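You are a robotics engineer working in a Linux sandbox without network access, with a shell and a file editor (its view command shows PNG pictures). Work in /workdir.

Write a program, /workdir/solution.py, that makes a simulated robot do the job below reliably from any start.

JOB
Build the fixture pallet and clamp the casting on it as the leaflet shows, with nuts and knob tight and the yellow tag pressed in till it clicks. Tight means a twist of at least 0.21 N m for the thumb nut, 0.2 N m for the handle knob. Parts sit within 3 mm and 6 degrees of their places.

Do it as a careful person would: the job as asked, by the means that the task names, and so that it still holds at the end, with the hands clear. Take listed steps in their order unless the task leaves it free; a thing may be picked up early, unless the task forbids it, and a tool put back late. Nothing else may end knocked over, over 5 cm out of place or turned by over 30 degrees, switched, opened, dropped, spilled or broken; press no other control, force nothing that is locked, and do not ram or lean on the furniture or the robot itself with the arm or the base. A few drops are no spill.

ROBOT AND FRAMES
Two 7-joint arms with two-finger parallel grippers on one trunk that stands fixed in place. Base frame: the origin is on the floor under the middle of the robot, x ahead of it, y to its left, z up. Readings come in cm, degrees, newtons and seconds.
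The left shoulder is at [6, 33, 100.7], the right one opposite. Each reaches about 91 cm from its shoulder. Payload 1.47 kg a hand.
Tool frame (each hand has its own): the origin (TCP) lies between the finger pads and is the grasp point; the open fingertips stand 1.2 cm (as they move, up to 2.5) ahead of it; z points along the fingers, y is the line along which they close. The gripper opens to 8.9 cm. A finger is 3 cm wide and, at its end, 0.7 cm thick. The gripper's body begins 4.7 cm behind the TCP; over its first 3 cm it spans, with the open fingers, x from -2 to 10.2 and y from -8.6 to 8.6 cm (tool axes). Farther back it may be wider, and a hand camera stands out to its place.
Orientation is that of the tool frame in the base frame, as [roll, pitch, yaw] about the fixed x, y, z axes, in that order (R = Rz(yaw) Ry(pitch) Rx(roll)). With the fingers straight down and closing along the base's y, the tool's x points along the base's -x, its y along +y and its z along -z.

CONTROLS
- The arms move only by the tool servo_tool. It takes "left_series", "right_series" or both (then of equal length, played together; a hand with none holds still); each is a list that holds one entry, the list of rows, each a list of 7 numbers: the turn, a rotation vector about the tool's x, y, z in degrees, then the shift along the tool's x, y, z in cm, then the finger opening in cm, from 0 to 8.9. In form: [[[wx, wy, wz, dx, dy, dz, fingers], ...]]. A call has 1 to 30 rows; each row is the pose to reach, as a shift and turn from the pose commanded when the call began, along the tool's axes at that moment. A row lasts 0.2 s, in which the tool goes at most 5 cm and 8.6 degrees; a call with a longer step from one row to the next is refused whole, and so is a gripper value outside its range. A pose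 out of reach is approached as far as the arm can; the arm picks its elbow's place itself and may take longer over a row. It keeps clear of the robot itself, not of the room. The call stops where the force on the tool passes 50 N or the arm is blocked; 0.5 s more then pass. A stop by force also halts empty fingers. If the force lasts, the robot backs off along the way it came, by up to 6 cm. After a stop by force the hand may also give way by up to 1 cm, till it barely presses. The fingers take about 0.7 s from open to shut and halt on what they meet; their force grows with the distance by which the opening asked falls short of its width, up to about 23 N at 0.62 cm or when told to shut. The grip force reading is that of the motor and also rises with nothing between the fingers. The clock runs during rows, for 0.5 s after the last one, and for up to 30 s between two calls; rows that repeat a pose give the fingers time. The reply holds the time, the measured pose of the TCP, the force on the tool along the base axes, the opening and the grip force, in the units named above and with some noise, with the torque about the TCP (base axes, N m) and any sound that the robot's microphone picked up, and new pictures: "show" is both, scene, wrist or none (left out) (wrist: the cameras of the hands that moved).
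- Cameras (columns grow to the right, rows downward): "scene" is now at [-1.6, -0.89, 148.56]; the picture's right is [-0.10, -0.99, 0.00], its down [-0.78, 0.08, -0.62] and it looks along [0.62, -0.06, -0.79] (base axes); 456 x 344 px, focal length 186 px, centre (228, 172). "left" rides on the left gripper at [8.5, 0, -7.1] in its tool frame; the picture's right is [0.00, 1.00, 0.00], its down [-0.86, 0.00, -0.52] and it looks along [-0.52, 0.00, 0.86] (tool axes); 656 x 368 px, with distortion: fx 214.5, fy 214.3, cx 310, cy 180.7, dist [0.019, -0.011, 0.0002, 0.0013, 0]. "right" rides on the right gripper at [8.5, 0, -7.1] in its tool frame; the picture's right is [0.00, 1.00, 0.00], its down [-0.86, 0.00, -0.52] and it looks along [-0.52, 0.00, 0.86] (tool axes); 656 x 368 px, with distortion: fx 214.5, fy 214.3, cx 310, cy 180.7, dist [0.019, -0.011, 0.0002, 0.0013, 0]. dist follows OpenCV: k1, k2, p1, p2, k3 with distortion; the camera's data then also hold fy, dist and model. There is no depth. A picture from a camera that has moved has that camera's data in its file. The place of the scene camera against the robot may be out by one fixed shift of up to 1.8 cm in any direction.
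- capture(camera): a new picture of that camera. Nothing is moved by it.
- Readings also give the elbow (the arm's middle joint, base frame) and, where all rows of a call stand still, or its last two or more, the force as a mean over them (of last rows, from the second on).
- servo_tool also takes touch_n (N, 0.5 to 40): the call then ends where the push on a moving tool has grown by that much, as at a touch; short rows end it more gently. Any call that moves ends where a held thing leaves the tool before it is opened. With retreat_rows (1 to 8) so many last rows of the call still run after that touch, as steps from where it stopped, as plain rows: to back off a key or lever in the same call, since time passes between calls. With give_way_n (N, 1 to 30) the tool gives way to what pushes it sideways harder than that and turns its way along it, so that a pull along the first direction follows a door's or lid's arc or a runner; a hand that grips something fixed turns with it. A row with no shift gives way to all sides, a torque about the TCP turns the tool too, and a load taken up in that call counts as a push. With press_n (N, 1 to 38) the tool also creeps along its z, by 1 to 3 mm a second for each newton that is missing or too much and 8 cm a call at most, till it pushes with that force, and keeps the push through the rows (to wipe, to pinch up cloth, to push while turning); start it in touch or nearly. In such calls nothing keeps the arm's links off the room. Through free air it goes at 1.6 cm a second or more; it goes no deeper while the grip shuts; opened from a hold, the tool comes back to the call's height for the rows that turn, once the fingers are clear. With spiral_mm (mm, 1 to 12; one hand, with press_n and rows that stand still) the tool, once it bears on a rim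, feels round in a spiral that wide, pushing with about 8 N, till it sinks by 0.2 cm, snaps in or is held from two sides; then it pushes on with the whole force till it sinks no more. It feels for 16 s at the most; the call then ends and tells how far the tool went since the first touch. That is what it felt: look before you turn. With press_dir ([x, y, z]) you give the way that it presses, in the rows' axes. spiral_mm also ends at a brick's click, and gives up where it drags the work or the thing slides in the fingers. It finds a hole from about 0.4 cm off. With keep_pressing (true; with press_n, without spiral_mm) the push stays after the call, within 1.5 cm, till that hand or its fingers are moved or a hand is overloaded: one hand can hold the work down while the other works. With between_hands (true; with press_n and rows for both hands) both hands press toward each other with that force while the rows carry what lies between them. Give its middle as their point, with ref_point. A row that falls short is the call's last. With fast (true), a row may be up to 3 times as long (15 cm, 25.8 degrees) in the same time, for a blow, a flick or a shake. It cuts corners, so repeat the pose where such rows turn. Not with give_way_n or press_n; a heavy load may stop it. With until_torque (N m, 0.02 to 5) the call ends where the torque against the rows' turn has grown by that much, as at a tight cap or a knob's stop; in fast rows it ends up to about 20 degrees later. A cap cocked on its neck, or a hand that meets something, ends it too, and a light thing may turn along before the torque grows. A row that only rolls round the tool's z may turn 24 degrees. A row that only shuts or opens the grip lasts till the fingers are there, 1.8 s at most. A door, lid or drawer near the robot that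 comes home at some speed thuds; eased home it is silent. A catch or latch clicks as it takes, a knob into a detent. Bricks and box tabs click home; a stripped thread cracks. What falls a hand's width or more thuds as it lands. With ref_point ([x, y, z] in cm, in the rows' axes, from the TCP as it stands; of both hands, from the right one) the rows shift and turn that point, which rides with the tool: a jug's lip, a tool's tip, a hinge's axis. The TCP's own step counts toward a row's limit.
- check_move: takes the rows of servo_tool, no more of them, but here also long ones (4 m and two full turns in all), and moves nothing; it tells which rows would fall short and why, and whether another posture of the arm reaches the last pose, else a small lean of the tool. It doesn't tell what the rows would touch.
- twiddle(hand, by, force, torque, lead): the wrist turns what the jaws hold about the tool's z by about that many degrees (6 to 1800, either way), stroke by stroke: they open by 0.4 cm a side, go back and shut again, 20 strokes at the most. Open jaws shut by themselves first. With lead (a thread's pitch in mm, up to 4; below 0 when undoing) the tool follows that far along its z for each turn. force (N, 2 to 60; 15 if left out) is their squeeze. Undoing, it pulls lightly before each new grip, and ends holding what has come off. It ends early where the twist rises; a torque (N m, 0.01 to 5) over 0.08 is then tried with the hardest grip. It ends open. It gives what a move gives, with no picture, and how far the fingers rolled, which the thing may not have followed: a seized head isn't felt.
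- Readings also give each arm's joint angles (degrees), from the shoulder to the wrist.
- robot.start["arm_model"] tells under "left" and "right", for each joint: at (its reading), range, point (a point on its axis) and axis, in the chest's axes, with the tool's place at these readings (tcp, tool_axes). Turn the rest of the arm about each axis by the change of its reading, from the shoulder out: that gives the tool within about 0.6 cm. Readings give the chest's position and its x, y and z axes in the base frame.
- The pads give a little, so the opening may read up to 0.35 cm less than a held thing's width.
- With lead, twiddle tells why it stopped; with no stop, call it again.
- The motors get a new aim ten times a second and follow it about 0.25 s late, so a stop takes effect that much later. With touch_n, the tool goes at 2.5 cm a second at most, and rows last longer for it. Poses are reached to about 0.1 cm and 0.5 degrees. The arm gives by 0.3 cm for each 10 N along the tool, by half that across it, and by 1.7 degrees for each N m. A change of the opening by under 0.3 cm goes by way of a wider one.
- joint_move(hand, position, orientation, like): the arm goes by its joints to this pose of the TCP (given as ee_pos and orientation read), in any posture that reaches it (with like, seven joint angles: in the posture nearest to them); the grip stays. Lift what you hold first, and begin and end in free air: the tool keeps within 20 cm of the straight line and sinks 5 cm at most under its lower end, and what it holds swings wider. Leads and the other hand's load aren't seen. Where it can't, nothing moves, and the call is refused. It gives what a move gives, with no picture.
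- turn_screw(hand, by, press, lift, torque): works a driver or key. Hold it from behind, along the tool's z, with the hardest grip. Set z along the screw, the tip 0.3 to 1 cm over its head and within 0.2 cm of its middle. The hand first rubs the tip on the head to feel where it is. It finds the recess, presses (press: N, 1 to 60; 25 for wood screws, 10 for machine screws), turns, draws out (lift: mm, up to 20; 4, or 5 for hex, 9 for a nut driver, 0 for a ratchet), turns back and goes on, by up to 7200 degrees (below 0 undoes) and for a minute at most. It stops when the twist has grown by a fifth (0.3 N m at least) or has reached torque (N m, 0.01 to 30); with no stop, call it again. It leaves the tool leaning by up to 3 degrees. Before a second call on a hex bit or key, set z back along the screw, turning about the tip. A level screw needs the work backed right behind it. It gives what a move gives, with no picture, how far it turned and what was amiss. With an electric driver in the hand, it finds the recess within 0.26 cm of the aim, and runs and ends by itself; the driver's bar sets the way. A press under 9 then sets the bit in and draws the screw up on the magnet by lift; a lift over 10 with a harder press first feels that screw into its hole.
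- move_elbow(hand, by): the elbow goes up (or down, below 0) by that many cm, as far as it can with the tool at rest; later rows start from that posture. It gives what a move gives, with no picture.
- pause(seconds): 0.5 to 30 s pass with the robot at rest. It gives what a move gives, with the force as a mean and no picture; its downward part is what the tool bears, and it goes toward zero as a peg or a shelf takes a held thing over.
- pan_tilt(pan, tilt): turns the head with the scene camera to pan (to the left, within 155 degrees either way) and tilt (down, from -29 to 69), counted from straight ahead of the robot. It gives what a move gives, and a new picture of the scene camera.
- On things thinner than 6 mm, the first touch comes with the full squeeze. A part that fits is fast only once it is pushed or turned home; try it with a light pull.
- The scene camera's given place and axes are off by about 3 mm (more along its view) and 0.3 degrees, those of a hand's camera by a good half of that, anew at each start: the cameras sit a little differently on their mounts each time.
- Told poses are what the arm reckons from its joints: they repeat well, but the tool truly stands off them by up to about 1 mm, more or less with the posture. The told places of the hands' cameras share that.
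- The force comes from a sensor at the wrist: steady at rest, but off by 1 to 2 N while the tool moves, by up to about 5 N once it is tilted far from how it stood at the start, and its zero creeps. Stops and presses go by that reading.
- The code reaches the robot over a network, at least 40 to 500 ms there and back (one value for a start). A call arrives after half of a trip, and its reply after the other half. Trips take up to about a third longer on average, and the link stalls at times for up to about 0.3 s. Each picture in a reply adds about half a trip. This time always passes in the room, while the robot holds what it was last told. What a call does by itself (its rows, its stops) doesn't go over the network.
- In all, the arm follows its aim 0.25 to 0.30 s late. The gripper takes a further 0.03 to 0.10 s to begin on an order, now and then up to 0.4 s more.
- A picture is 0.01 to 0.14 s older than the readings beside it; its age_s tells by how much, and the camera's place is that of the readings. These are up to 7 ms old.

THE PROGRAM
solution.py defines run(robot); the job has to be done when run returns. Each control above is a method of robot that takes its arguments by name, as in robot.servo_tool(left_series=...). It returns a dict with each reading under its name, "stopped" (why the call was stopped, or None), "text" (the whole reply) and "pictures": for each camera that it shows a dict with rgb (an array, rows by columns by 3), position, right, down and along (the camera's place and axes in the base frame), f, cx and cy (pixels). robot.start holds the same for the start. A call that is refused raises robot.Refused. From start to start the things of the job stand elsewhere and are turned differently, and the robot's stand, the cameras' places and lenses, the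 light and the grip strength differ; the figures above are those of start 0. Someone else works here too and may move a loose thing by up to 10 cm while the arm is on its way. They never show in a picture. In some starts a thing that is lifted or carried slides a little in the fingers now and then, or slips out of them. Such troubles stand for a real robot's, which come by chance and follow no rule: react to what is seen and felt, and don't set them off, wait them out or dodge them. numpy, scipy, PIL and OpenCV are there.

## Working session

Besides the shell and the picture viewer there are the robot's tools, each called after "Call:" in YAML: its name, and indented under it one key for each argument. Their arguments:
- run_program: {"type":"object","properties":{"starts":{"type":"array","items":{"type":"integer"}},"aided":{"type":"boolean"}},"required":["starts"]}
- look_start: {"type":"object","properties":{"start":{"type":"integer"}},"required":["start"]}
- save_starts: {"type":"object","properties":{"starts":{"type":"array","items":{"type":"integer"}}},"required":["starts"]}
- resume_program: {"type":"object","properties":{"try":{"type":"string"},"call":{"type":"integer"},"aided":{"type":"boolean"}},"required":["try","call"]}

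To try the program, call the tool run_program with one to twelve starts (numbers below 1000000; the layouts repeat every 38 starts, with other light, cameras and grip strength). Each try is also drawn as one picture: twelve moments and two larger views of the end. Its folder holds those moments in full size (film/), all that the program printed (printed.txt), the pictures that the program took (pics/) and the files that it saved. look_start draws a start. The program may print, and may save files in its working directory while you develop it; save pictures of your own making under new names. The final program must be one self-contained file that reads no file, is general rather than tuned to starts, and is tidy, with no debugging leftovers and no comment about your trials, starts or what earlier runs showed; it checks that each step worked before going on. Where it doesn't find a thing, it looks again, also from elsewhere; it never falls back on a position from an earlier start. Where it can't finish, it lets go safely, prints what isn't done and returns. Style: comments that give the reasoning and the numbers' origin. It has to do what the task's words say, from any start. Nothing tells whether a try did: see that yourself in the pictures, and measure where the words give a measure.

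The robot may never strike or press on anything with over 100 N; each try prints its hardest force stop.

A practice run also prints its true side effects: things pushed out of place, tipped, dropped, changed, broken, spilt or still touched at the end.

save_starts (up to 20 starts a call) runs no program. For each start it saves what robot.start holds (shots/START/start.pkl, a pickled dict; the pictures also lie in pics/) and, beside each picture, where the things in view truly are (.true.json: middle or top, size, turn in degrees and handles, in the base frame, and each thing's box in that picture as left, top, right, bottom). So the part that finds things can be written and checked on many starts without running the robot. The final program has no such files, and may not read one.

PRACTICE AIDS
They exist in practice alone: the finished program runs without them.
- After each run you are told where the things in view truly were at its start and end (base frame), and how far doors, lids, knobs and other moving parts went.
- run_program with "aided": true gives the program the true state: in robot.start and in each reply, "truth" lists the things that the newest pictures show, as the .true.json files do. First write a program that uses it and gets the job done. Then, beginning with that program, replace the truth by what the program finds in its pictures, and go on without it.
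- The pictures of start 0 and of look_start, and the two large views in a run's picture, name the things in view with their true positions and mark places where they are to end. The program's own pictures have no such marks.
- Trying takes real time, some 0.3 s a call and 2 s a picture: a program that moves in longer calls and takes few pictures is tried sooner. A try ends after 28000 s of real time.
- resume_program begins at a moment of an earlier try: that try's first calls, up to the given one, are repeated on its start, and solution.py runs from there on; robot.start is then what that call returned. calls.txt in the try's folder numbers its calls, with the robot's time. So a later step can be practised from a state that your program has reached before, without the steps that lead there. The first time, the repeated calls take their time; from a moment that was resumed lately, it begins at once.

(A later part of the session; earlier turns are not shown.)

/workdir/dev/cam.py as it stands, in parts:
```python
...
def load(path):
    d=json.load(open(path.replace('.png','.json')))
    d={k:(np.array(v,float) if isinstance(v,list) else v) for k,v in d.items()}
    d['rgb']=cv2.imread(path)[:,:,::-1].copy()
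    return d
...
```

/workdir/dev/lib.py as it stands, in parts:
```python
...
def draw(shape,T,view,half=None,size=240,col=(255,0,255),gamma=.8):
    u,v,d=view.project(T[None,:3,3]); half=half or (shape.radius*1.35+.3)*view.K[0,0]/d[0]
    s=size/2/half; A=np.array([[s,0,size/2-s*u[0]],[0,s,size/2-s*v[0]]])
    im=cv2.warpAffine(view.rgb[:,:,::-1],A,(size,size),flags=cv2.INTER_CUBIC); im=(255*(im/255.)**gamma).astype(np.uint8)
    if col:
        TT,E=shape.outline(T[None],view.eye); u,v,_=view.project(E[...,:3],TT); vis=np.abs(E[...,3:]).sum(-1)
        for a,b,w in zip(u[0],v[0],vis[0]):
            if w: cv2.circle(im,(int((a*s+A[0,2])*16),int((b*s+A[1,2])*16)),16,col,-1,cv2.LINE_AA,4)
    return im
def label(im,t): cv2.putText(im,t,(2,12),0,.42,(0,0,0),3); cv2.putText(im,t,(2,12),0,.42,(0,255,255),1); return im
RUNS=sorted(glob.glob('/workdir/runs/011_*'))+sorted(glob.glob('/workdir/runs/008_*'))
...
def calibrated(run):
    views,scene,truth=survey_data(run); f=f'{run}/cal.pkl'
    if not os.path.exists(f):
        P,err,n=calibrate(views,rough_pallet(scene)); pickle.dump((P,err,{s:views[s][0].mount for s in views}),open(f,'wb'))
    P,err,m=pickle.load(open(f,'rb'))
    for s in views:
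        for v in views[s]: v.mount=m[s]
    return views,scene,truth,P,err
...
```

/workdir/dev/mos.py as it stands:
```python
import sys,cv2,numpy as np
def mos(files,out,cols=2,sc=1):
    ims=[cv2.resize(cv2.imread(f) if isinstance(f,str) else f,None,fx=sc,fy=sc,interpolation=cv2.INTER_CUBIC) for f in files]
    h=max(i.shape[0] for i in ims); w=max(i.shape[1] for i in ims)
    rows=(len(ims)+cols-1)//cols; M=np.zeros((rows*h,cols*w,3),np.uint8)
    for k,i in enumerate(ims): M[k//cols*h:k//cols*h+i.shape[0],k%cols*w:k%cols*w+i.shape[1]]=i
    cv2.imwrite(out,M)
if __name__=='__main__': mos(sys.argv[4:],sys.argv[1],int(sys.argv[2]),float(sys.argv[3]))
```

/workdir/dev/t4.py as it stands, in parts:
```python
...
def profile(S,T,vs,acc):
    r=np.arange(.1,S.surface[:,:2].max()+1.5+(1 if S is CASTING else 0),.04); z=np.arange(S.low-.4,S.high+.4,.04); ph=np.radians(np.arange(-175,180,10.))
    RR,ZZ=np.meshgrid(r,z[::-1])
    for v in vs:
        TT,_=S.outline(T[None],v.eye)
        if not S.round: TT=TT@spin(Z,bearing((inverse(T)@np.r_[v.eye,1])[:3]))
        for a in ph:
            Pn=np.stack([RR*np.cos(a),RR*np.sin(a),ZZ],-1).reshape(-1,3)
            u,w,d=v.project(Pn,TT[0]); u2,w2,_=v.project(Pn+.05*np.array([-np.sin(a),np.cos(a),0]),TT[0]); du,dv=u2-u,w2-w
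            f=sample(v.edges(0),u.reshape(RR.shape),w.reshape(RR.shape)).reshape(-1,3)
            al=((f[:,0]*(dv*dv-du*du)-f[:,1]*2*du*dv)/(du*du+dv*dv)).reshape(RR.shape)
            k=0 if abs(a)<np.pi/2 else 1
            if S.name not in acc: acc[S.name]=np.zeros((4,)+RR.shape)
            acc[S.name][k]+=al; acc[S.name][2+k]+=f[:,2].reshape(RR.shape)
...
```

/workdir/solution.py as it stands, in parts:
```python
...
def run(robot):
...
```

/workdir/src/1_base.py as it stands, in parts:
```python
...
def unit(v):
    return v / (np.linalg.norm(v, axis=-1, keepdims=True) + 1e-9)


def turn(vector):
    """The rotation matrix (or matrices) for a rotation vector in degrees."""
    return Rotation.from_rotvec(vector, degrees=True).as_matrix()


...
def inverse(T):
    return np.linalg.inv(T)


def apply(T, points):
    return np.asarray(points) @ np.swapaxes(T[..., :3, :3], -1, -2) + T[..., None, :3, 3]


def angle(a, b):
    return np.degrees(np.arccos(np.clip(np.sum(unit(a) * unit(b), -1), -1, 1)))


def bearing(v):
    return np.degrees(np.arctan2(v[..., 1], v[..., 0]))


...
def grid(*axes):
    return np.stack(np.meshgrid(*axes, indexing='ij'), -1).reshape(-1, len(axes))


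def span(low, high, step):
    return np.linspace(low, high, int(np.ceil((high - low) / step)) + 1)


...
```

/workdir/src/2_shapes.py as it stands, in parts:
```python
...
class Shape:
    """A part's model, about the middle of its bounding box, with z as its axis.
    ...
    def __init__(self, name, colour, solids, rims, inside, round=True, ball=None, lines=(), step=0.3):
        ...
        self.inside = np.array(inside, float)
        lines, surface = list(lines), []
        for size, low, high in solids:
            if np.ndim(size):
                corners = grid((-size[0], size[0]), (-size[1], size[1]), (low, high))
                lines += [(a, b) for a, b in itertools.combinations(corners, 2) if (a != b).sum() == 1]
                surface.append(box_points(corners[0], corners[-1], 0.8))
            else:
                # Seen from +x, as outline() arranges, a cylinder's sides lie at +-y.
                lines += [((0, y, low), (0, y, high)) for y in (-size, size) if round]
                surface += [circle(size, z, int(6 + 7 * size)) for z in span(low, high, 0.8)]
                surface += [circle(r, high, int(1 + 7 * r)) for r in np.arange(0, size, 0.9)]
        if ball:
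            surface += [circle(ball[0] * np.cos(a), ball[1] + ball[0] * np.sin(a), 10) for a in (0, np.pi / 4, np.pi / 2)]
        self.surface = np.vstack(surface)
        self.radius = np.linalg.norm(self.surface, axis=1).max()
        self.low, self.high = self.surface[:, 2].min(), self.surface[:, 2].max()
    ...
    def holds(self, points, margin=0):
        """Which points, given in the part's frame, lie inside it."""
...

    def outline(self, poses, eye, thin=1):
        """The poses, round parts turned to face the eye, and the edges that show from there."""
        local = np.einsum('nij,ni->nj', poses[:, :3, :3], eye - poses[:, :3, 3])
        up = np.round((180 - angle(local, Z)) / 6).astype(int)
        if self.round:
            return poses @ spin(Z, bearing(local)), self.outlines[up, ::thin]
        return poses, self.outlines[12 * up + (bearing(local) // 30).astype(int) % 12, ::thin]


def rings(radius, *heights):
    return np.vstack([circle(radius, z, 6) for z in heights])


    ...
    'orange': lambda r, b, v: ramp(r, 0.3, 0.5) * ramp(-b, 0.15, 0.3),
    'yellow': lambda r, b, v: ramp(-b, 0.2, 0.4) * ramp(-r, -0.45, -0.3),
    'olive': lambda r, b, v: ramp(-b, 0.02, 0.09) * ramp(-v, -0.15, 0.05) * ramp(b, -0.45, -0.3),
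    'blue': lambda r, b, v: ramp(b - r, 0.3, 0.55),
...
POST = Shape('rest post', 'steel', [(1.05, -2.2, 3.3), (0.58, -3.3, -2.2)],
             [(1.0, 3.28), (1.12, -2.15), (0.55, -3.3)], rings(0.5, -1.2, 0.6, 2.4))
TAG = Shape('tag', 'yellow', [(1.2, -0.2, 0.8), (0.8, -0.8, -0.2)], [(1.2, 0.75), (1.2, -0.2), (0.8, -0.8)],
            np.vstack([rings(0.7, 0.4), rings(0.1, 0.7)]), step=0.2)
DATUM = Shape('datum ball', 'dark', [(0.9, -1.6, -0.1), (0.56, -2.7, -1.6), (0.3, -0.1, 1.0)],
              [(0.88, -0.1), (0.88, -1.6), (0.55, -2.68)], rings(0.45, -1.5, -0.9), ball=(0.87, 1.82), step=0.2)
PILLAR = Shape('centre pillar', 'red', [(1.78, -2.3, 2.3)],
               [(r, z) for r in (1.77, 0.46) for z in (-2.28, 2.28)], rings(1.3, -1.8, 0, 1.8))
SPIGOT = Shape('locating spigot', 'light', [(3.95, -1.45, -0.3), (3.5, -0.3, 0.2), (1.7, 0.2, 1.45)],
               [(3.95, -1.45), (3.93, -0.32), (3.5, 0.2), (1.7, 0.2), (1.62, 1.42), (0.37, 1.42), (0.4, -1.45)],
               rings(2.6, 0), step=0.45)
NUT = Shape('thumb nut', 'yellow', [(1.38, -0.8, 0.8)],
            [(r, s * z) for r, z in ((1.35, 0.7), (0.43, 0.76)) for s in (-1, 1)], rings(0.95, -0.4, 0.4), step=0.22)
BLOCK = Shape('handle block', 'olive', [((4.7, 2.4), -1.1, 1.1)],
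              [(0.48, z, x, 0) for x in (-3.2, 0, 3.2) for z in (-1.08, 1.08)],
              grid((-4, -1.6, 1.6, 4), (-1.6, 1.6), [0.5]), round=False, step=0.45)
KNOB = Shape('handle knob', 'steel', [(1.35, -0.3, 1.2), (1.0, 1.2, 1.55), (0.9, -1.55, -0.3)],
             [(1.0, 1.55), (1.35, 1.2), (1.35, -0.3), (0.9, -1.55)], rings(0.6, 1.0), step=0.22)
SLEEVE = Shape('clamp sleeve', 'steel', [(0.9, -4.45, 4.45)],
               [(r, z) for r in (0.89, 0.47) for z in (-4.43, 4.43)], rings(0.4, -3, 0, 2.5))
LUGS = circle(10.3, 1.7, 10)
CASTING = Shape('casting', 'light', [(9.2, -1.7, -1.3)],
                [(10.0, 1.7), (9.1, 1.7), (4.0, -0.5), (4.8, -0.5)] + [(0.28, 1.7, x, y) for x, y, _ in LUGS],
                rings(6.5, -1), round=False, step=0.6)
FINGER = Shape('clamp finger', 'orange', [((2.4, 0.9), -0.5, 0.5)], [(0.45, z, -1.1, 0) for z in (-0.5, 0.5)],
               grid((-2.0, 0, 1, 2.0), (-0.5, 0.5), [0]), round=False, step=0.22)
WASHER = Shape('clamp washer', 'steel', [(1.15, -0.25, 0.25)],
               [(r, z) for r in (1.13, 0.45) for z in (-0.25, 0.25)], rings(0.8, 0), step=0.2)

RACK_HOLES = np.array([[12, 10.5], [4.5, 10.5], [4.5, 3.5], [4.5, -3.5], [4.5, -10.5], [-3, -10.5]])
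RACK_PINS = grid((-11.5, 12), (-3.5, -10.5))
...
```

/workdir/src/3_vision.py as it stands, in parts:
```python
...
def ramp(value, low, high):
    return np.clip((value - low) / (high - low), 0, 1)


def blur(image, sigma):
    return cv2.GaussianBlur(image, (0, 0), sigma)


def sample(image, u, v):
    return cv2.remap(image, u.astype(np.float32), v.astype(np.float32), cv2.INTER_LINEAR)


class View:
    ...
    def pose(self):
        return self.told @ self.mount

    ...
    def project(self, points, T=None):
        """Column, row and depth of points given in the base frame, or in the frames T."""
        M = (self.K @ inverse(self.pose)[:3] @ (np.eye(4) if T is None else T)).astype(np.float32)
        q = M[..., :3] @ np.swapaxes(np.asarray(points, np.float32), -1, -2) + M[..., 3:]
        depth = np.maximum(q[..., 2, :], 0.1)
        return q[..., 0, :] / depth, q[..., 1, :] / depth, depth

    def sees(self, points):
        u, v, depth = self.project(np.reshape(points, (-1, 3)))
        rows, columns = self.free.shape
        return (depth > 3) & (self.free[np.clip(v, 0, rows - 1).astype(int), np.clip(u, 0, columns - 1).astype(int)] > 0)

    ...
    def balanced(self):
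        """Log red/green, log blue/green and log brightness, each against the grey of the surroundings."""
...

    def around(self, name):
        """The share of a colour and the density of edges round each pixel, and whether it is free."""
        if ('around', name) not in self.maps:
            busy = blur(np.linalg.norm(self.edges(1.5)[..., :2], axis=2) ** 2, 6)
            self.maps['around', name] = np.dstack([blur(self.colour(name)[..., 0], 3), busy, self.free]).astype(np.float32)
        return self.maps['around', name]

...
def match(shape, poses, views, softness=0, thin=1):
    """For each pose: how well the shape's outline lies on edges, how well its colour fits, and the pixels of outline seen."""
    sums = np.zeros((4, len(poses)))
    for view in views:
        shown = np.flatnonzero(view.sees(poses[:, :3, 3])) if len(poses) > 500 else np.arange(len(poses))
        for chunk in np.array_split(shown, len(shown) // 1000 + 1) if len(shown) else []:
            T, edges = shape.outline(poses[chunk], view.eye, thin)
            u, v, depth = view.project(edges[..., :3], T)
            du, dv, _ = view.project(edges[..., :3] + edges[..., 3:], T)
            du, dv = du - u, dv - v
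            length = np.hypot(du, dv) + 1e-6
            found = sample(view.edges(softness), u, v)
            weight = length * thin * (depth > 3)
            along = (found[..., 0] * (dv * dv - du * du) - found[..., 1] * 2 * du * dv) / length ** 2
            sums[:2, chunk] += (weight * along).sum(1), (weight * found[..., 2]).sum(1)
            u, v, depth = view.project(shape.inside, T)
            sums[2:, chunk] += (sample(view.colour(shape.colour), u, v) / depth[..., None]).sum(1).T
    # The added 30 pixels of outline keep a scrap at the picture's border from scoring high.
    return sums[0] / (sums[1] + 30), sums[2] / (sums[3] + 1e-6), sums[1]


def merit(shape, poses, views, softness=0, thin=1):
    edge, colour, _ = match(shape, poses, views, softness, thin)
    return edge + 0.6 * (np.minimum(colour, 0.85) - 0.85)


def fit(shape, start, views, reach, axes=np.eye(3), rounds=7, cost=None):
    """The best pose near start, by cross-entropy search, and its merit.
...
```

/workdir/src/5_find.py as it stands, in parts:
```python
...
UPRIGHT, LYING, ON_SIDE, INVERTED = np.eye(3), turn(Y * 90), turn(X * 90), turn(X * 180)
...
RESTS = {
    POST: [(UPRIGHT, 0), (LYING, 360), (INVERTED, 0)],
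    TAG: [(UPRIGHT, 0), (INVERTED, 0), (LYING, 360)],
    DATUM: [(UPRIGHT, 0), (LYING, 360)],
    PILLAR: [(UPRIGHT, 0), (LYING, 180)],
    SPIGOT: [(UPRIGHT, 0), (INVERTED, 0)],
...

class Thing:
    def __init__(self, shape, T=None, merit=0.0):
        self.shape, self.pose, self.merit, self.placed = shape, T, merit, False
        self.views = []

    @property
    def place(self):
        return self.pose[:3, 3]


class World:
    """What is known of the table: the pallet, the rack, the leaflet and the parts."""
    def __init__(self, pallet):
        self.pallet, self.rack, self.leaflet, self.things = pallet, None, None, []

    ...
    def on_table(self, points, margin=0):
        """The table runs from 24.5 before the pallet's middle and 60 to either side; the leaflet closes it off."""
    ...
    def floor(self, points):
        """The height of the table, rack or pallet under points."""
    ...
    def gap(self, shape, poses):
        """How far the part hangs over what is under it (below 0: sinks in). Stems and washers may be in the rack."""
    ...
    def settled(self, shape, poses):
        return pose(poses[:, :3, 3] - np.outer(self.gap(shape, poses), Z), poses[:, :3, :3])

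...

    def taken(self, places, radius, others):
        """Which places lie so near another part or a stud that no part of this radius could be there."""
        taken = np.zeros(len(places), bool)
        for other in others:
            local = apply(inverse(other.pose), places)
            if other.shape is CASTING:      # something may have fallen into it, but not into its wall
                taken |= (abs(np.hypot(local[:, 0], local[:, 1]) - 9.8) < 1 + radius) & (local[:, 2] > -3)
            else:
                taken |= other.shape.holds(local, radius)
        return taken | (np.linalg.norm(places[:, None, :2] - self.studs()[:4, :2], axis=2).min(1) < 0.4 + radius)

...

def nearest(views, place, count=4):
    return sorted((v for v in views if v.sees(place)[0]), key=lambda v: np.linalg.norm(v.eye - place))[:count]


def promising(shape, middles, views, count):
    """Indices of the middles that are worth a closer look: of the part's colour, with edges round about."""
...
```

View /workdir/pics/d.png

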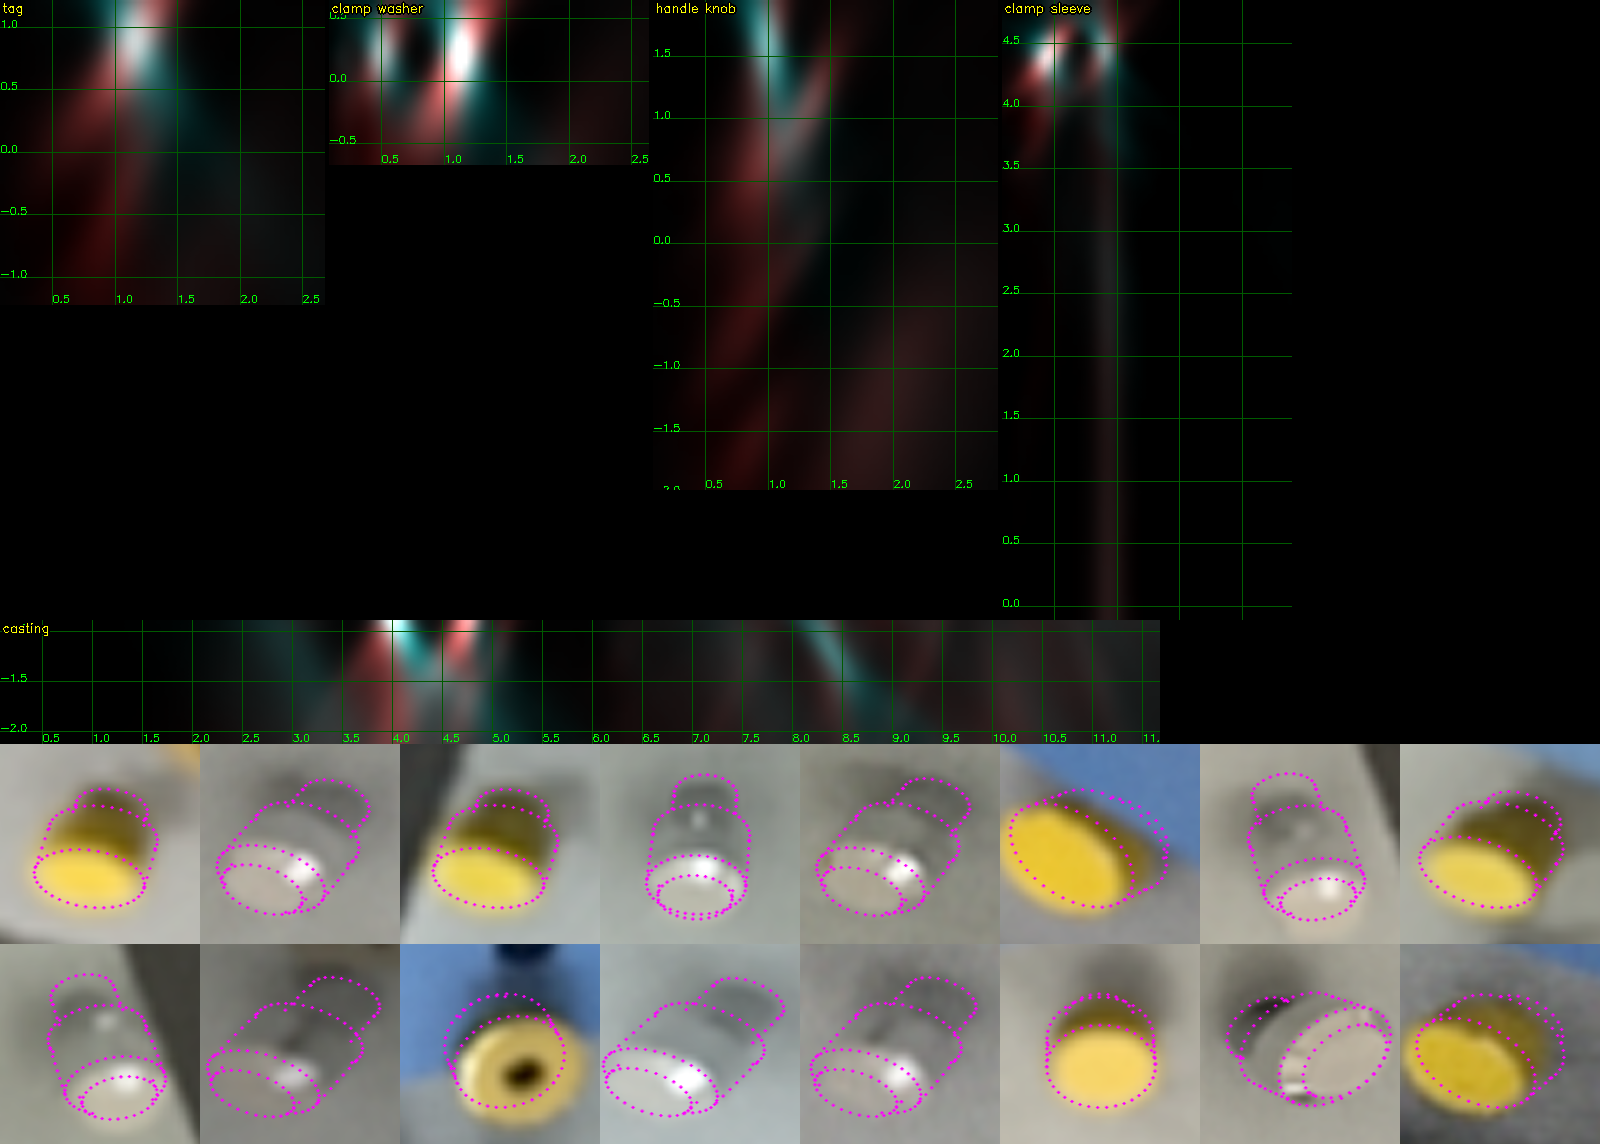

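```bash
cd /workdir; python3 - <<'E'
s=open('src/2_shapes.py').read()
s=s.replace("""    'yellow': lambda r, b, v: ramp(-b, 0.2, 0.4) * ramp(-r, -0.45, -0.3),
""","""    'yellow': lambda r, b, v: ramp(-b, 0.35, 0.7) * ramp(-r, -0.45, -0.3),
    'brass': lambda r, b, v: ramp(-b, 0.15, 0.35) * ramp(b, -1.15, -0.8) * ramp(-r, -0.45, -0.3),
""")
s=s.replace("""TAG = Shape('tag', 'yellow', [(1.2, -0.2, 0.8), (0.8, -0.8, -0.2)], [(1.2, 0.75), (1.2, -0.2), (0.8, -0.8)],
            np.vstack([rings(0.7, 0.4), rings(0.1, 0.7)]), step=0.2)""","""TAG = Shape('tag', 'yellow', [(1.2, -0.25, 0.85), (0.8, -0.85, -0.25)], [(1.15, 0.83), (1.17, -0.25), (0.78, -0.85)],
            np.vstack([rings(0.7, 0.4), rings(0.1, 0.7)]), step=0.2)""")
s=s.replace("Shape('thumb nut', 'yellow'","Shape('thumb nut', 'brass'")
s=s.replace("""[(1.35, -0.3, 1.2), (1.0, 1.2, 1.55), (0.9, -1.55, -0.3)],
             [(1.0, 1.55), (1.35, 1.2), (1.35, -0.3), (0.9, -1.55)]""","""[(1.35, -0.2, 1.15), (1.0, 1.15, 1.55), (0.92, -1.55, -0.2)],
             [(1.0, 1.52), (1.33, 1.13), (1.32, -0.18), (0.92, -1.55)]""")
s=s.replace("""CASTING = Shape('casting', 'light', [(9.2, -1.7, -1.3)],
                [(10.0, 1.7), (9.1, 1.7), (4.0, -0.5), (4.8, -0.5)] + [(0.28, 1.7, x, y) for x, y, _ in LUGS],
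                rings(6.5, -1), round=False, step=0.6)""","""CASTING = Shape('casting', 'light', [(9.4, -1.7, -1.2)],
                [(10.0, 1.7), (9.1, 1.7), (4.0, -0.8), (4.72, -0.8)] + [(0.28, 1.7, x, y) for x, y, _ in LUGS],
                rings(6.5, -1), round=False, step=0.6)""")
s=s.replace("for r in (0.89, 0.47)","for r in (0.89, 0.44)").replace("for r in (1.13, 0.45)","for r in (1.14, 0.48)")
open('src/2_shapes.py','w').write(s)
s=open('src/3_vision.py').read()
a=s.index('def merit'); b=s.index('def fit')
s=s[:a]+'''def warmth(shape, poses, views):
    """How clearly a lying steel bar stands out on both sides.

    Its outline drowns in its own shadow and glare, but it mirrors the room and so is some 3 % redder than the table.
    """
    radius, low, high = shape.solids[0]
    points = grid([0], np.array([-1.6, -0.45, 0.45, 1.6]) * radius, np.linspace(low + 0.3, high - 0.3, 6))
    sums = np.zeros((2, len(poses)))
    for view in views:
        shown = np.flatnonzero(view.sees(poses[:, :3, 3]))
        for chunk in np.array_split(shown, len(shown) // 5000 + 1) if len(shown) else []:
            u, v, depth = view.project(points, shape.facing(poses[chunk], view.eye)[0])
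            red, free = np.moveaxis(sample(view.redness(), u, v).reshape(-1, 4, 6, 2), -1, 0)
            sides = np.clip((red[:, 1:3].mean(1, keepdims=True) - red[:, ::3]) / 0.025, -0.5, 1)
            weight = free.min(1) / depth.mean(1, keepdims=True)
            sums[:, chunk] += (weight * (sides.mean(1) + sides.min(1)) / 2).sum(1), weight.sum(1)
    return sums[0] / (sums[1] + 0.05)


def merit(shape, poses, views, softness=0, thin=1, held=False):
    """About 0.5 to 0.9 for a part that is really there, and up to 0.35 for chance."""
    edge, colour, _ = match(shape, poses, views, softness, thin)
    score = edge + 0.6 * (np.minimum(colour, 0.85) - 0.85)
    if shape in (POST, SLEEVE) and abs(poses[0, 2, 2]) < 0.6 and not held:
        score += 0.5 * (warmth(shape, poses, views) - 0.35)
    return score


'''+s[b:]
s=s.replace('''    def around(self''','''    def redness(self):
        if 'redness' not in self.maps:
            self.maps['redness'] = np.dstack([blur(self.balanced()[..., 0], 1.0), self.free]).astype(np.float32)
        return self.maps['redness']

    def around(self''')
open('src/3_vision.py','w').write(s)
s=open('src/2_shapes.py').read()
a=s.index('    def outline(self'); b=s.index('def rings')
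s=s[:a]+'''    def facing(self, poses, eye):
        """The poses, with round parts turned to face the eye, and which of the outlines shows from there."""
        local = np.einsum('nij,ni->nj', poses[:, :3, :3], eye - poses[:, :3, 3])
        up = np.round((180 - angle(local, Z)) / 6).astype(int)
        if not self.round:
            return poses, 12 * up + (bearing(local) // 30).astype(int) % 12
        (c, s), turned = unit(local[:, :2] + 1e-6).T[..., None], poses.copy()
        turned[..., 0], turned[..., 1] = c * poses[..., 0] + s * poses[..., 1], c * poses[..., 1] - s * poses[..., 0]
        return turned, up


'''+s[b:]
s=s.replace('as outline() arranges','as facing() arranges')
open('src/2_shapes.py','w').write(s)
s=open('src/3_vision.py').read()
s=s.replace('''            T, edges = shape.outline(poses[chunk], view.eye, thin)
''','''            T, which = shape.facing(poses[chunk], view.eye)
            edges = shape.outlines[which, ::thin]
''')
open('src/3_vision.py','w').write(s)
s=open('dev/lib.py').read()
s=s.replace("TT,E=shape.outline(T[None],view.eye);","TT,E=shape.facing(T[None],view.eye); E=shape.outlines[E];")
open('dev/lib.py','w').write(s)
s=open('dev/t4.py').read().replace('S.outline(T','S.facing(T'); open('dev/t4.py','w').write(s)

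s=open('src/5_find.py').read()
a=s.index('    def taken(self'); b=s.index('def nearest')
s=s[:a]+'''    def possible(self, shape, poses, others):
        """Which poses lie on the table and clear of the studs, of the other parts and of the rack's and pallet's sides."""
        points = apply(poses, shape.inside[::2])
        clear = self.on_table(points, 0.3) & (points[..., 2] > self.floor(points) - 0.1)
        for other in others:
            if np.linalg.norm(poses[:, :3, 3] - other.place, axis=1).min() < shape.radius + other.shape.radius + 1:
                local = apply(inverse(other.pose), points)
                clear &= ~other.shape.holds(local, 0.15)
                if other.shape is CASTING:      # something may have fallen into it, but not into its wall
                    clear &= (abs(np.hypot(local[..., 0], local[..., 1]) - 9.6) > 1.3) | (local[..., 2] < -3)
        studs = np.linalg.norm(poses[:, None, :2, 3] - self.studs()[:4, :2], axis=2).min(1)
        return clear.all(1) & ((studs > 0.9) | (poses[:, 2, 3] > PLATE + 3))

    def refine(self, shape, start, views, slack=0.4, leaning=False):
        """Fits a part near start: resting as it is there or, if leaning, in any attitude that touches the floor."""
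        views = nearest(views, start[:3, 3])
        if not views:
            return start, -1.0
        swing = np.degrees(slack / shape.radius) * 1.2
        if leaning:
            return fit(shape, start, views, (slack, slack, slack, swing, swing, 0 if shape.round else swing),
                       start[:3, :3], rounds=9, cost=lambda T: 0.4 * np.maximum(abs(self.gap(shape, T)) - 0.15, 0))
        still = shape.round and abs(start[2, 2]) > 0.99
        for _ in range(2):      # once more if it turns out to stand on something else
            T, score = fit(shape, start, views, (slack, slack, 0, 0, 0, 0 if still else swing))
            start = self.settled(shape, T[None])[0]
            if abs(start[2, 3] - T[2, 3]) < 0.1:
                return T, score
        return T, score - 0.1

    def lean(self, thing, views):
        """Tries whether a part that fits poorly at rest fits better leaning, as against the rack's edge."""
        shape = thing.shape
        views = nearest(views, thing.place)
        poses = pose(thing.place + RANDOM.normal(0, 0.5, (2500, 3)), Rotation.random(2500, RANDOM).as_matrix())
        poses = self.settled(shape, poses)
        poses = poses[np.argsort(-merit(shape, poses, views, 1.5, 2))]
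        starts = [thing.pose] + list(poses[:3])
        T, score = max((self.refine(shape, start, views, 0.3, True) for start in starts), key=lambda r: r[1])
        if score > thing.merit + 0.05:
            thing.pose, thing.merit, thing.leaning = T, score - 0.05, True

    def search(self, shape, views, others, near=None, radius=14, rests=None, count=3):
        """Candidates for a part, best first, from a sweep over the ways it can rest at every free place."""
        step = 1.0 if shape.radius > 4 and shape.colour != 'steel' else 0.6
        places = apply(self.pallet, grid(span(-25, 32, step), span(-60, 60, step), [TABLE - PLATE]))
        places = places[self.on_table(places) & (near is None or np.linalg.norm(places[:, :2] - near[:2], axis=1) < radius)]
        places[:, 2] = self.floor(places)
        found = []
        for axes, period in rests or RESTS[shape]:
            middles = places - Z * (shape.surface @ axes.T)[:, 2].min()
            if self.rack is not None and axes is UPRIGHT and shape in (WASHER, POST, TAG, DATUM):
                fixtures = apply(self.rack, np.c_[np.vstack([RACK_PINS, RACK_HOLES]), np.zeros(10)])
                middles = np.vstack([middles, self.settled(shape, pose(fixtures))[:, :3, 3]])
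            yaws = turn(np.outer(np.arange(0, period or 1, min(20, 50 / shape.radius)), Z)) @ axes
            poses = pose(middles[promising(shape, middles, views, 1500 if period > 40 else 5000)][:, None], yaws[:1])
            if shape is CASTING:    # its rings tell where it is; only then do the lugs tell its turn
                poses = poses[np.argsort(-merit(shape, poses[:, 0], views, 3, 4))[:20]]
            poses = pose(poses[..., :3, 3], yaws).reshape(-1, 4, 4)
            poses = poses[self.possible(shape, poses, others)] if len(poses) else poses
            if not len(poses):
                continue
            poses = poses[np.argsort(-merit(shape, poses, views, 3, 4))[:1500]]
            poses = poses[np.argsort(-merit(shape, poses, views, 1.5, 2))]
            for _ in range(count):
                if len(poses):
                    thing = Thing(shape, *self.refine(shape, poses[0], views))
                    if period == 360 and thing.merit > 0.2:     # the sweep is too coarse to tell the ends apart
                        other = Thing(shape, *self.refine(shape, end_for_end(shape, thing.pose), views))
                        thing = max(thing, other, key=lambda t: t.merit)
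                    if self.possible(shape, thing.pose[None], others)[0]:
                        found.append(thing)
                    poses = poses[np.linalg.norm(poses[:, :2, 3] - poses[0, :2, 3], axis=1) > 1.5]
        return sorted(found, key=lambda thing: -thing.merit)

    def identify(self, wanted, views, near=None, radius=14):
        """Gives poses to the wanted things, as far as the views show them. Parts that are easily told go first."""
        for thing in wanted:
            thing.pose, thing.merit = None, 0.0
        for kinds in ([CASTING], [BLOCK], [SPIGOT], [PILLAR], [FINGER], [NUT, TAG], [SLEEVE], [WASHER], [DATUM], [POST], [KNOB]):
            group = [thing for thing in wanted if thing.shape in kinds]
            others = [thing for thing in self.things if thing.pose is not None]
            shapes = [shape for shape in kinds if any(thing.shape is shape for thing in group)]
            found = []
            for stage in ('upright', 'fallen', 'leaning'):
                for shape in shapes:
                    rests = RESTS[shape][:1] if stage == 'upright' else RESTS[shape][1:]
                    if stage != 'leaning' and rests:
                        found += self.search(shape, views, others, near, radius, rests, len(group) + 1)
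                if stage == 'leaning':
                    for thing in apart(found)[:len(group) + 1]:
                        if thing.shape in (PILLAR, FINGER, NUT, TAG, WASHER, DATUM) and -0.1 < thing.merit < SURE[thing.shape]:
                            for twin in [Thing(shape, thing.pose, -1.0) for shape in shapes if shape is not thing.shape] + [thing]:
                                self.lean(twin, views)
                                found.append(twin)
                best = apart(found, [thing.shape for thing in group])
                if sum(thing.merit > SURE[thing.shape] for thing in best) == len(group):
                    break
            for thing in group:
                mine = next((t for t in best if t.shape is thing.shape and t.merit > 0.45 * SURE[t.shape]), None)
                if mine:
                    best.remove(mine)
                    thing.pose, thing.merit, thing.leaning = mine.pose, mine.merit, mine.leaning
                    thing.views = nearest(views, mine.place)


def apart(candidates, shapes=None):
    """The best candidates that don't overlap; with shapes, one for each entry at the most."""
    kept, shapes = [], shapes and list(shapes)
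    for thing in sorted(candidates, key=lambda t: -t.merit / SURE[t.shape]):
        inside = apply(thing.pose, np.vstack([thing.shape.inside, [0, 0, 0]]))
        if (shapes is None or thing.shape in shapes) and \\
                not any(k.shape.holds(apply(inverse(k.pose), inside), 0.2).mean() > 0.2 for k in kept):
            kept.append(thing)
            if shapes is not None:
                shapes.remove(thing.shape)
    return kept


def end_for_end(shape, T):
    """The same lying part with its ends swapped, its main body staying where it is."""
    middle = pose(Z * np.mean(shape.solids[0][1:]))
    body = T @ middle
    return pose(body[:3, 3], turn(Z * 180) @ body[:3, :3]) @ inverse(middle)


'''+s[b:]
s=s.replace('''class Thing:
    def __init__(self, shape, T=None, merit=0.0):
        self.shape, self.pose, self.merit, self.placed = shape, T, merit, False
        self.views = []
''','''# The merit that a part usually exceeds when it is fitted in the right attitude.
SURE = {POST: 0.5, TAG: 0.55, DATUM: 0.5, PILLAR: 0.7, SPIGOT: 0.65, NUT: 0.58, BLOCK: 0.6, KNOB: 0.42, SLEEVE: 0.55,
        CASTING: 0.65, FINGER: 0.62, WASHER: 0.7}
INVENTORY = [POST] * 4 + [NUT] * 3 + [SLEEVE, FINGER, WASHER] * 2 + [TAG, DATUM, PILLAR, SPIGOT, BLOCK, KNOB, CASTING]


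class Thing:
    def __init__(self, shape, T=None, merit=0.0):
        self.shape, self.pose, self.merit = shape, T, merit
        self.leaning = self.placed = False
        self.views = []
''')
s=s.replace("self.pallet, self.rack, self.leaflet, self.things = pallet, None, None, []","self.pallet, self.rack, self.leaflet = pallet, None, None\n        self.things = [Thing(shape) for shape in INVENTORY]")
open('src/5_find.py','w').write(s)
E
cat > dev/t8.py <<'E'
from lib import *
cv2.setNumThreads(1)
def one(run):
    views,scene,truth,P,err=calibrated(run); V=views['left']+views['right']
    W=World(P); W.rack,W.leaflet=pickle.load(open(run+'/fix.pkl','rb')); t=time.time()
    W.identify(W.things,V); out=f'{run[-7:]} {time.time()-t:.0f}s'; last=None; ims=[]
    for th in sorted(W.things,key=lambda t:t.shape.name):
        if th.shape is not last: out+=' '+th.shape.name[-4:]+':'; last=th.shape
        if th.pose is None: out+='NONE,'; continue
        tr=[x for x in truth if x['name']==th.shape.name and np.linalg.norm(th.place-x['centre'])<.5]; tilt=angle(th.pose[:3,2],Z)
        ok='?' if not tr else '' if min(abs(tr[0]['tilt']-tilt),abs(180-tr[0]['tilt']-tilt))<7 else f'!{tr[0]["tilt"]}'
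        out+=f'{int(th.merit*100)}'+(f'@{tilt:.0f}' if tilt>1 else '')+ok+','
        if tilt>1 or th.merit<.42 or ok.startswith('!'): ims.append(label(draw(th.shape,th.pose,th.views[0],size=190),f'{run[-7:]} {th.merit:.2f} {tilt:.0f}{ok}'))
    for x in truth:
        if not any(th.pose is not None and th.shape.name==x['name'] and np.linalg.norm(th.place-x['centre'])<.5 for th in W.things): out+=f'\n   MISSED {x["name"]} {x["centre"]} {x["tilt"]}'
    pickle.dump([(th.shape.name,th.pose,th.merit,th.leaning) for th in W.things],open(run+'/found.pkl','wb'))
    return out,ims
if __name__=='__main__':
    from multiprocessing import Pool
    I=[]
    with Pool(2) as p:
        for o,ims in p.imap(one,RUNS): print(o); I+=ims
    mos(I,'pics/a.png',10)
E
OPENBLAS_NUM_THREADS=1 python3 dev/t8.py
```

```text
_start1 11s ting:93, llar:92, nger:72,60@90, eeve:80,70, sher:94,90, ball:65, lock:87, knob:54?, igot:91, post:79,61,46,31?, tag:67?,  nut:74,67,58@178,
   MISSED rest post [58.5, -25.0, 77.8] 0
start11 12s ting:94, llar:83@90, nger:76,69, eeve:87,72, sher:95,90, ball:62, lock:85, knob:51?, igot:85, post:77,71@90,66,47@90, tag:69?,  nut:74,64,50@7,
start12 10s ting:78, llar:93, nger:74,65, eeve:81,71, sher:91,90, ball:67, lock:83, knob:53?, igot:79, post:79,78,71,62, tag:64?,  nut:65,46@42,29@90,
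start21 11s ting:93, llar:84, nger:75,65, eeve:67,60, sher:87,84, ball:54, lock:82, knob:35?, igot:70, post:63,50,49@90,47, tag:64?,  nut:65,64?,57,
start22 11s ting:87, llar:95, nger:74,68, eeve:60,49, sher:87,84, ball:51, lock:68, knob:55?, igot:74, post:75,71,48,39@90?, tag:55@11?,  nut:63,60@174?,28@90,
   MISSED rest post [60.2, -36.5, 75.1] 91
start24 9s ting:84, llar:68@89, nger:75,74, eeve:76,73, sher:87,85, ball:61, lock:70, knob:52?, igot:83, post:75,68,64,39@90, tag:69?,  nut:73,59?,50,
_start3 10s ting:96, llar:93, nger:71,61@27, eeve:77,67, sher:91,90, ball:58, lock:79, knob:53?, igot:82, post:65,60,59,40, tag:71?,  nut:56,55,33@145?,
start33 12s ting:103, llar:76, nger:62@6,50, eeve:61,51, sher:73,71, ball:54, lock:64, knob:49?, igot:77, post:56,49,48,48, tag:74?,  nut:58,47,NONE,
   MISSED thumb nut [67.1, -33.6, 74.8] 0
_start4 8s ting:97, llar:88, nger:70,65, eeve:68,58, sher:86,86, ball:58, lock:78, knob:46, igot:85, post:62,62,54,51, tag:70?,  nut:67,44,NONE,
   MISSED thumb nut [75.6, -22.9, 75.3] 62
_start6 8s ting:87, llar:88, nger:74,63, eeve:83,67, sher:90,89, ball:61, lock:79, knob:56?, igot:86, post:70,68,60,57, tag:62?,  nut:64,62,54?,
_start8 12s ting:85, llar:70@89, nger:63,61, eeve:77,70, sher:91,87, ball:69, lock:71, knob:47?, igot:79, post:74,60,49,40@90, tag:75?,  nut:78,63,43,
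_start9 9s ting:86, llar:73@90, nger:64,58@28, eeve:85,76, sher:97,94, ball:62, lock:82, knob:51?, igot:74, post:79,63,53,35@90?, tag:66?,  nut:74,65,63?,
   MISSED rest post [63.5, -20.0, 77.8] 0
_start0 9s ting:95, llar:108, nger:77,75, eeve:91,80, sher:97,81, ball:76, lock:78, knob:44?, igot:85, post:82,69,65,51, tag:78?,  nut:64@24!32,34@100!90,30@62,
start23 10s ting:108, llar:99, nger:78,74@154, eeve:90,84, sher:97,88, ball:69, lock:79, knob:46?, igot:79, post:79,62,58@90,54@90, tag:75?,  nut:80,60,51@13?,
start32 10s ting:77, llar:88, nger:69,44, eeve:77,69, sher:92,81, ball:56, lock:76, knob:49?, igot:69, post:71,70,51,46, tag:82?,  nut:66?,63?,30@61,
_start5 10s ting:84, llar:86, nger:86,70, eeve:78,76, sher:99,82, ball:54, lock:66, knob:45?, igot:71, post:78,76,61@90,47@90, tag:74?,  nut:73,53,48@179,
```

View /workdir/pics/a.png

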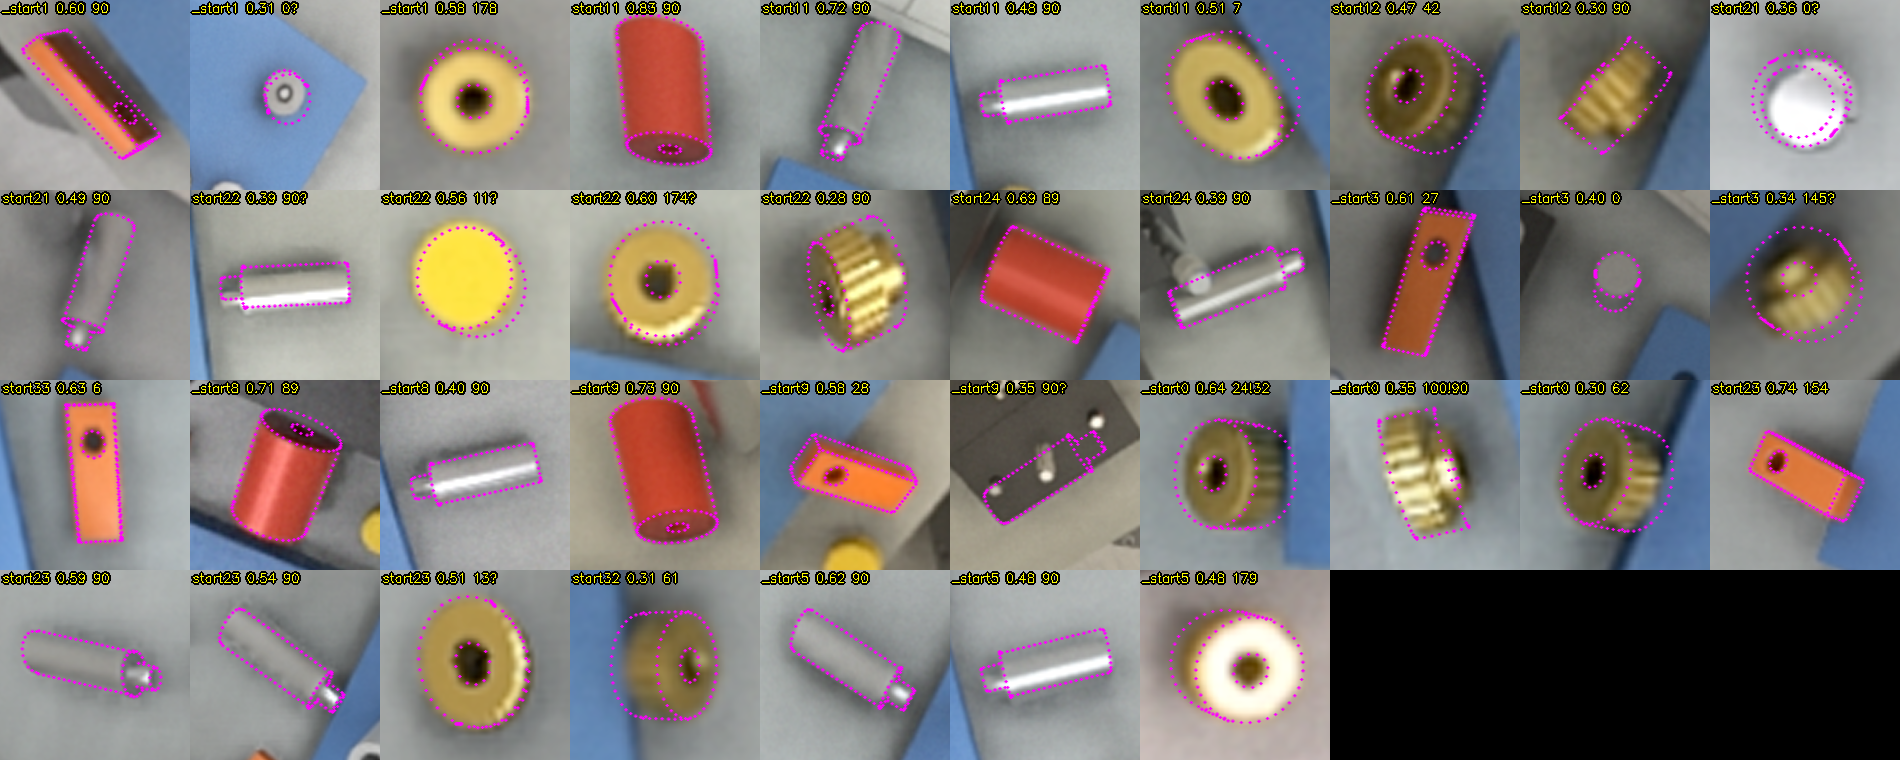

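```bash
cd /workdir; cat > dev/t9.py <<'E'
from lib import *
ims=[]
for run,p in (('008_start0',None),('011_start12',None),('011_start22',None),('011_start3',None),('011_start4',[75.6,-22.9,75.3]),('011_start33',[67.1,-33.6,74.8])):
    run='runs/'+run; views,scene,truth,P,err=calibrated(run); V=views['left']+views['right']
    Ts=[pose(p)] if p else [T for n,T,m,l in pickle.load(open(run+'/found.pkl','rb')) if n=='thumb nut' and T is not None and 50<angle(T[:3,2],Z)<150]
    for T in Ts: 
        ims+=[label(draw(NUT,T,v,col=None,size=240),run[-7:]) for v in (nearest(V,T[:3,3],4)*4)[:4]]
        print(run,[np.median(sample(v.balanced(),*v.project(NUT.inside,T[None])[:2])[0],0) for v in nearest(V,T[:3,3],4)])
mos(ims,'pics/a.png',8)
E
python3 dev/t9.py
```

```text
runs/008_start0 [array([ 0.14, -0.45,  0.04], dtype=float32), array([ 0.14, -0.51, -0.02], dtype=float32), array([ 0.2 , -0.69, -0.66], dtype=float32), array([ 0.16, -0.52, -0.17], dtype=float32)]
runs/008_start0 [array([ 0.21, -0.62, -0.57], dtype=float32), array([ 0.16, -0.54, -0.09], dtype=float32), array([ 0.18, -0.57, -0.21], dtype=float32), array([ 0.2 , -0.65, -0.72], dtype=float32)]
runs/011_start12 [array([ 0.21, -0.61,  0.01], dtype=float32), array([ 0.19, -0.6 , -0.16], dtype=float32), array([ 0.23, -0.71, -0.58], dtype=float32), array([ 0.2 , -0.64, -0.23], dtype=float32)]
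runs/011_start22 [array([ 0.19, -0.55, -0.01], dtype=float32), array([ 0.09, -0.32, -0.38], dtype=float32), array([ 0.23, -0.71, -0.33], dtype=float32), array([ 0.21, -0.66, -0.11], dtype=float32)]
runs/011_start3 [array([ 0.12, -0.5 , -0.28], dtype=float32), array([ 0.16, -0.56, -0.79], dtype=float32), array([ 0.16, -0.42, -0.6 ], dtype=float32), array([ 0.14, -0.55, -0.88], dtype=float32)]
runs/011_start4 [array([ 0.16, -0.46, -0.25], dtype=float32), array([ 0.16, -0.49, -0.22], dtype=float32), array([ 0.12, -0.36, -0.2 ], dtype=float32), array([ 0.17, -0.48, -0.3 ], dtype=float32)]
runs/011_start33 [array([ 0.2 , -0.63, -0.08], dtype=float32), array([ 0.05, -0.05, -0.  ], dtype=float32), array([ 0.08, -0.19, -0.14], dtype=float32), array([ 0.01,  0.02, -0.2 ], dtype=float32)]
```

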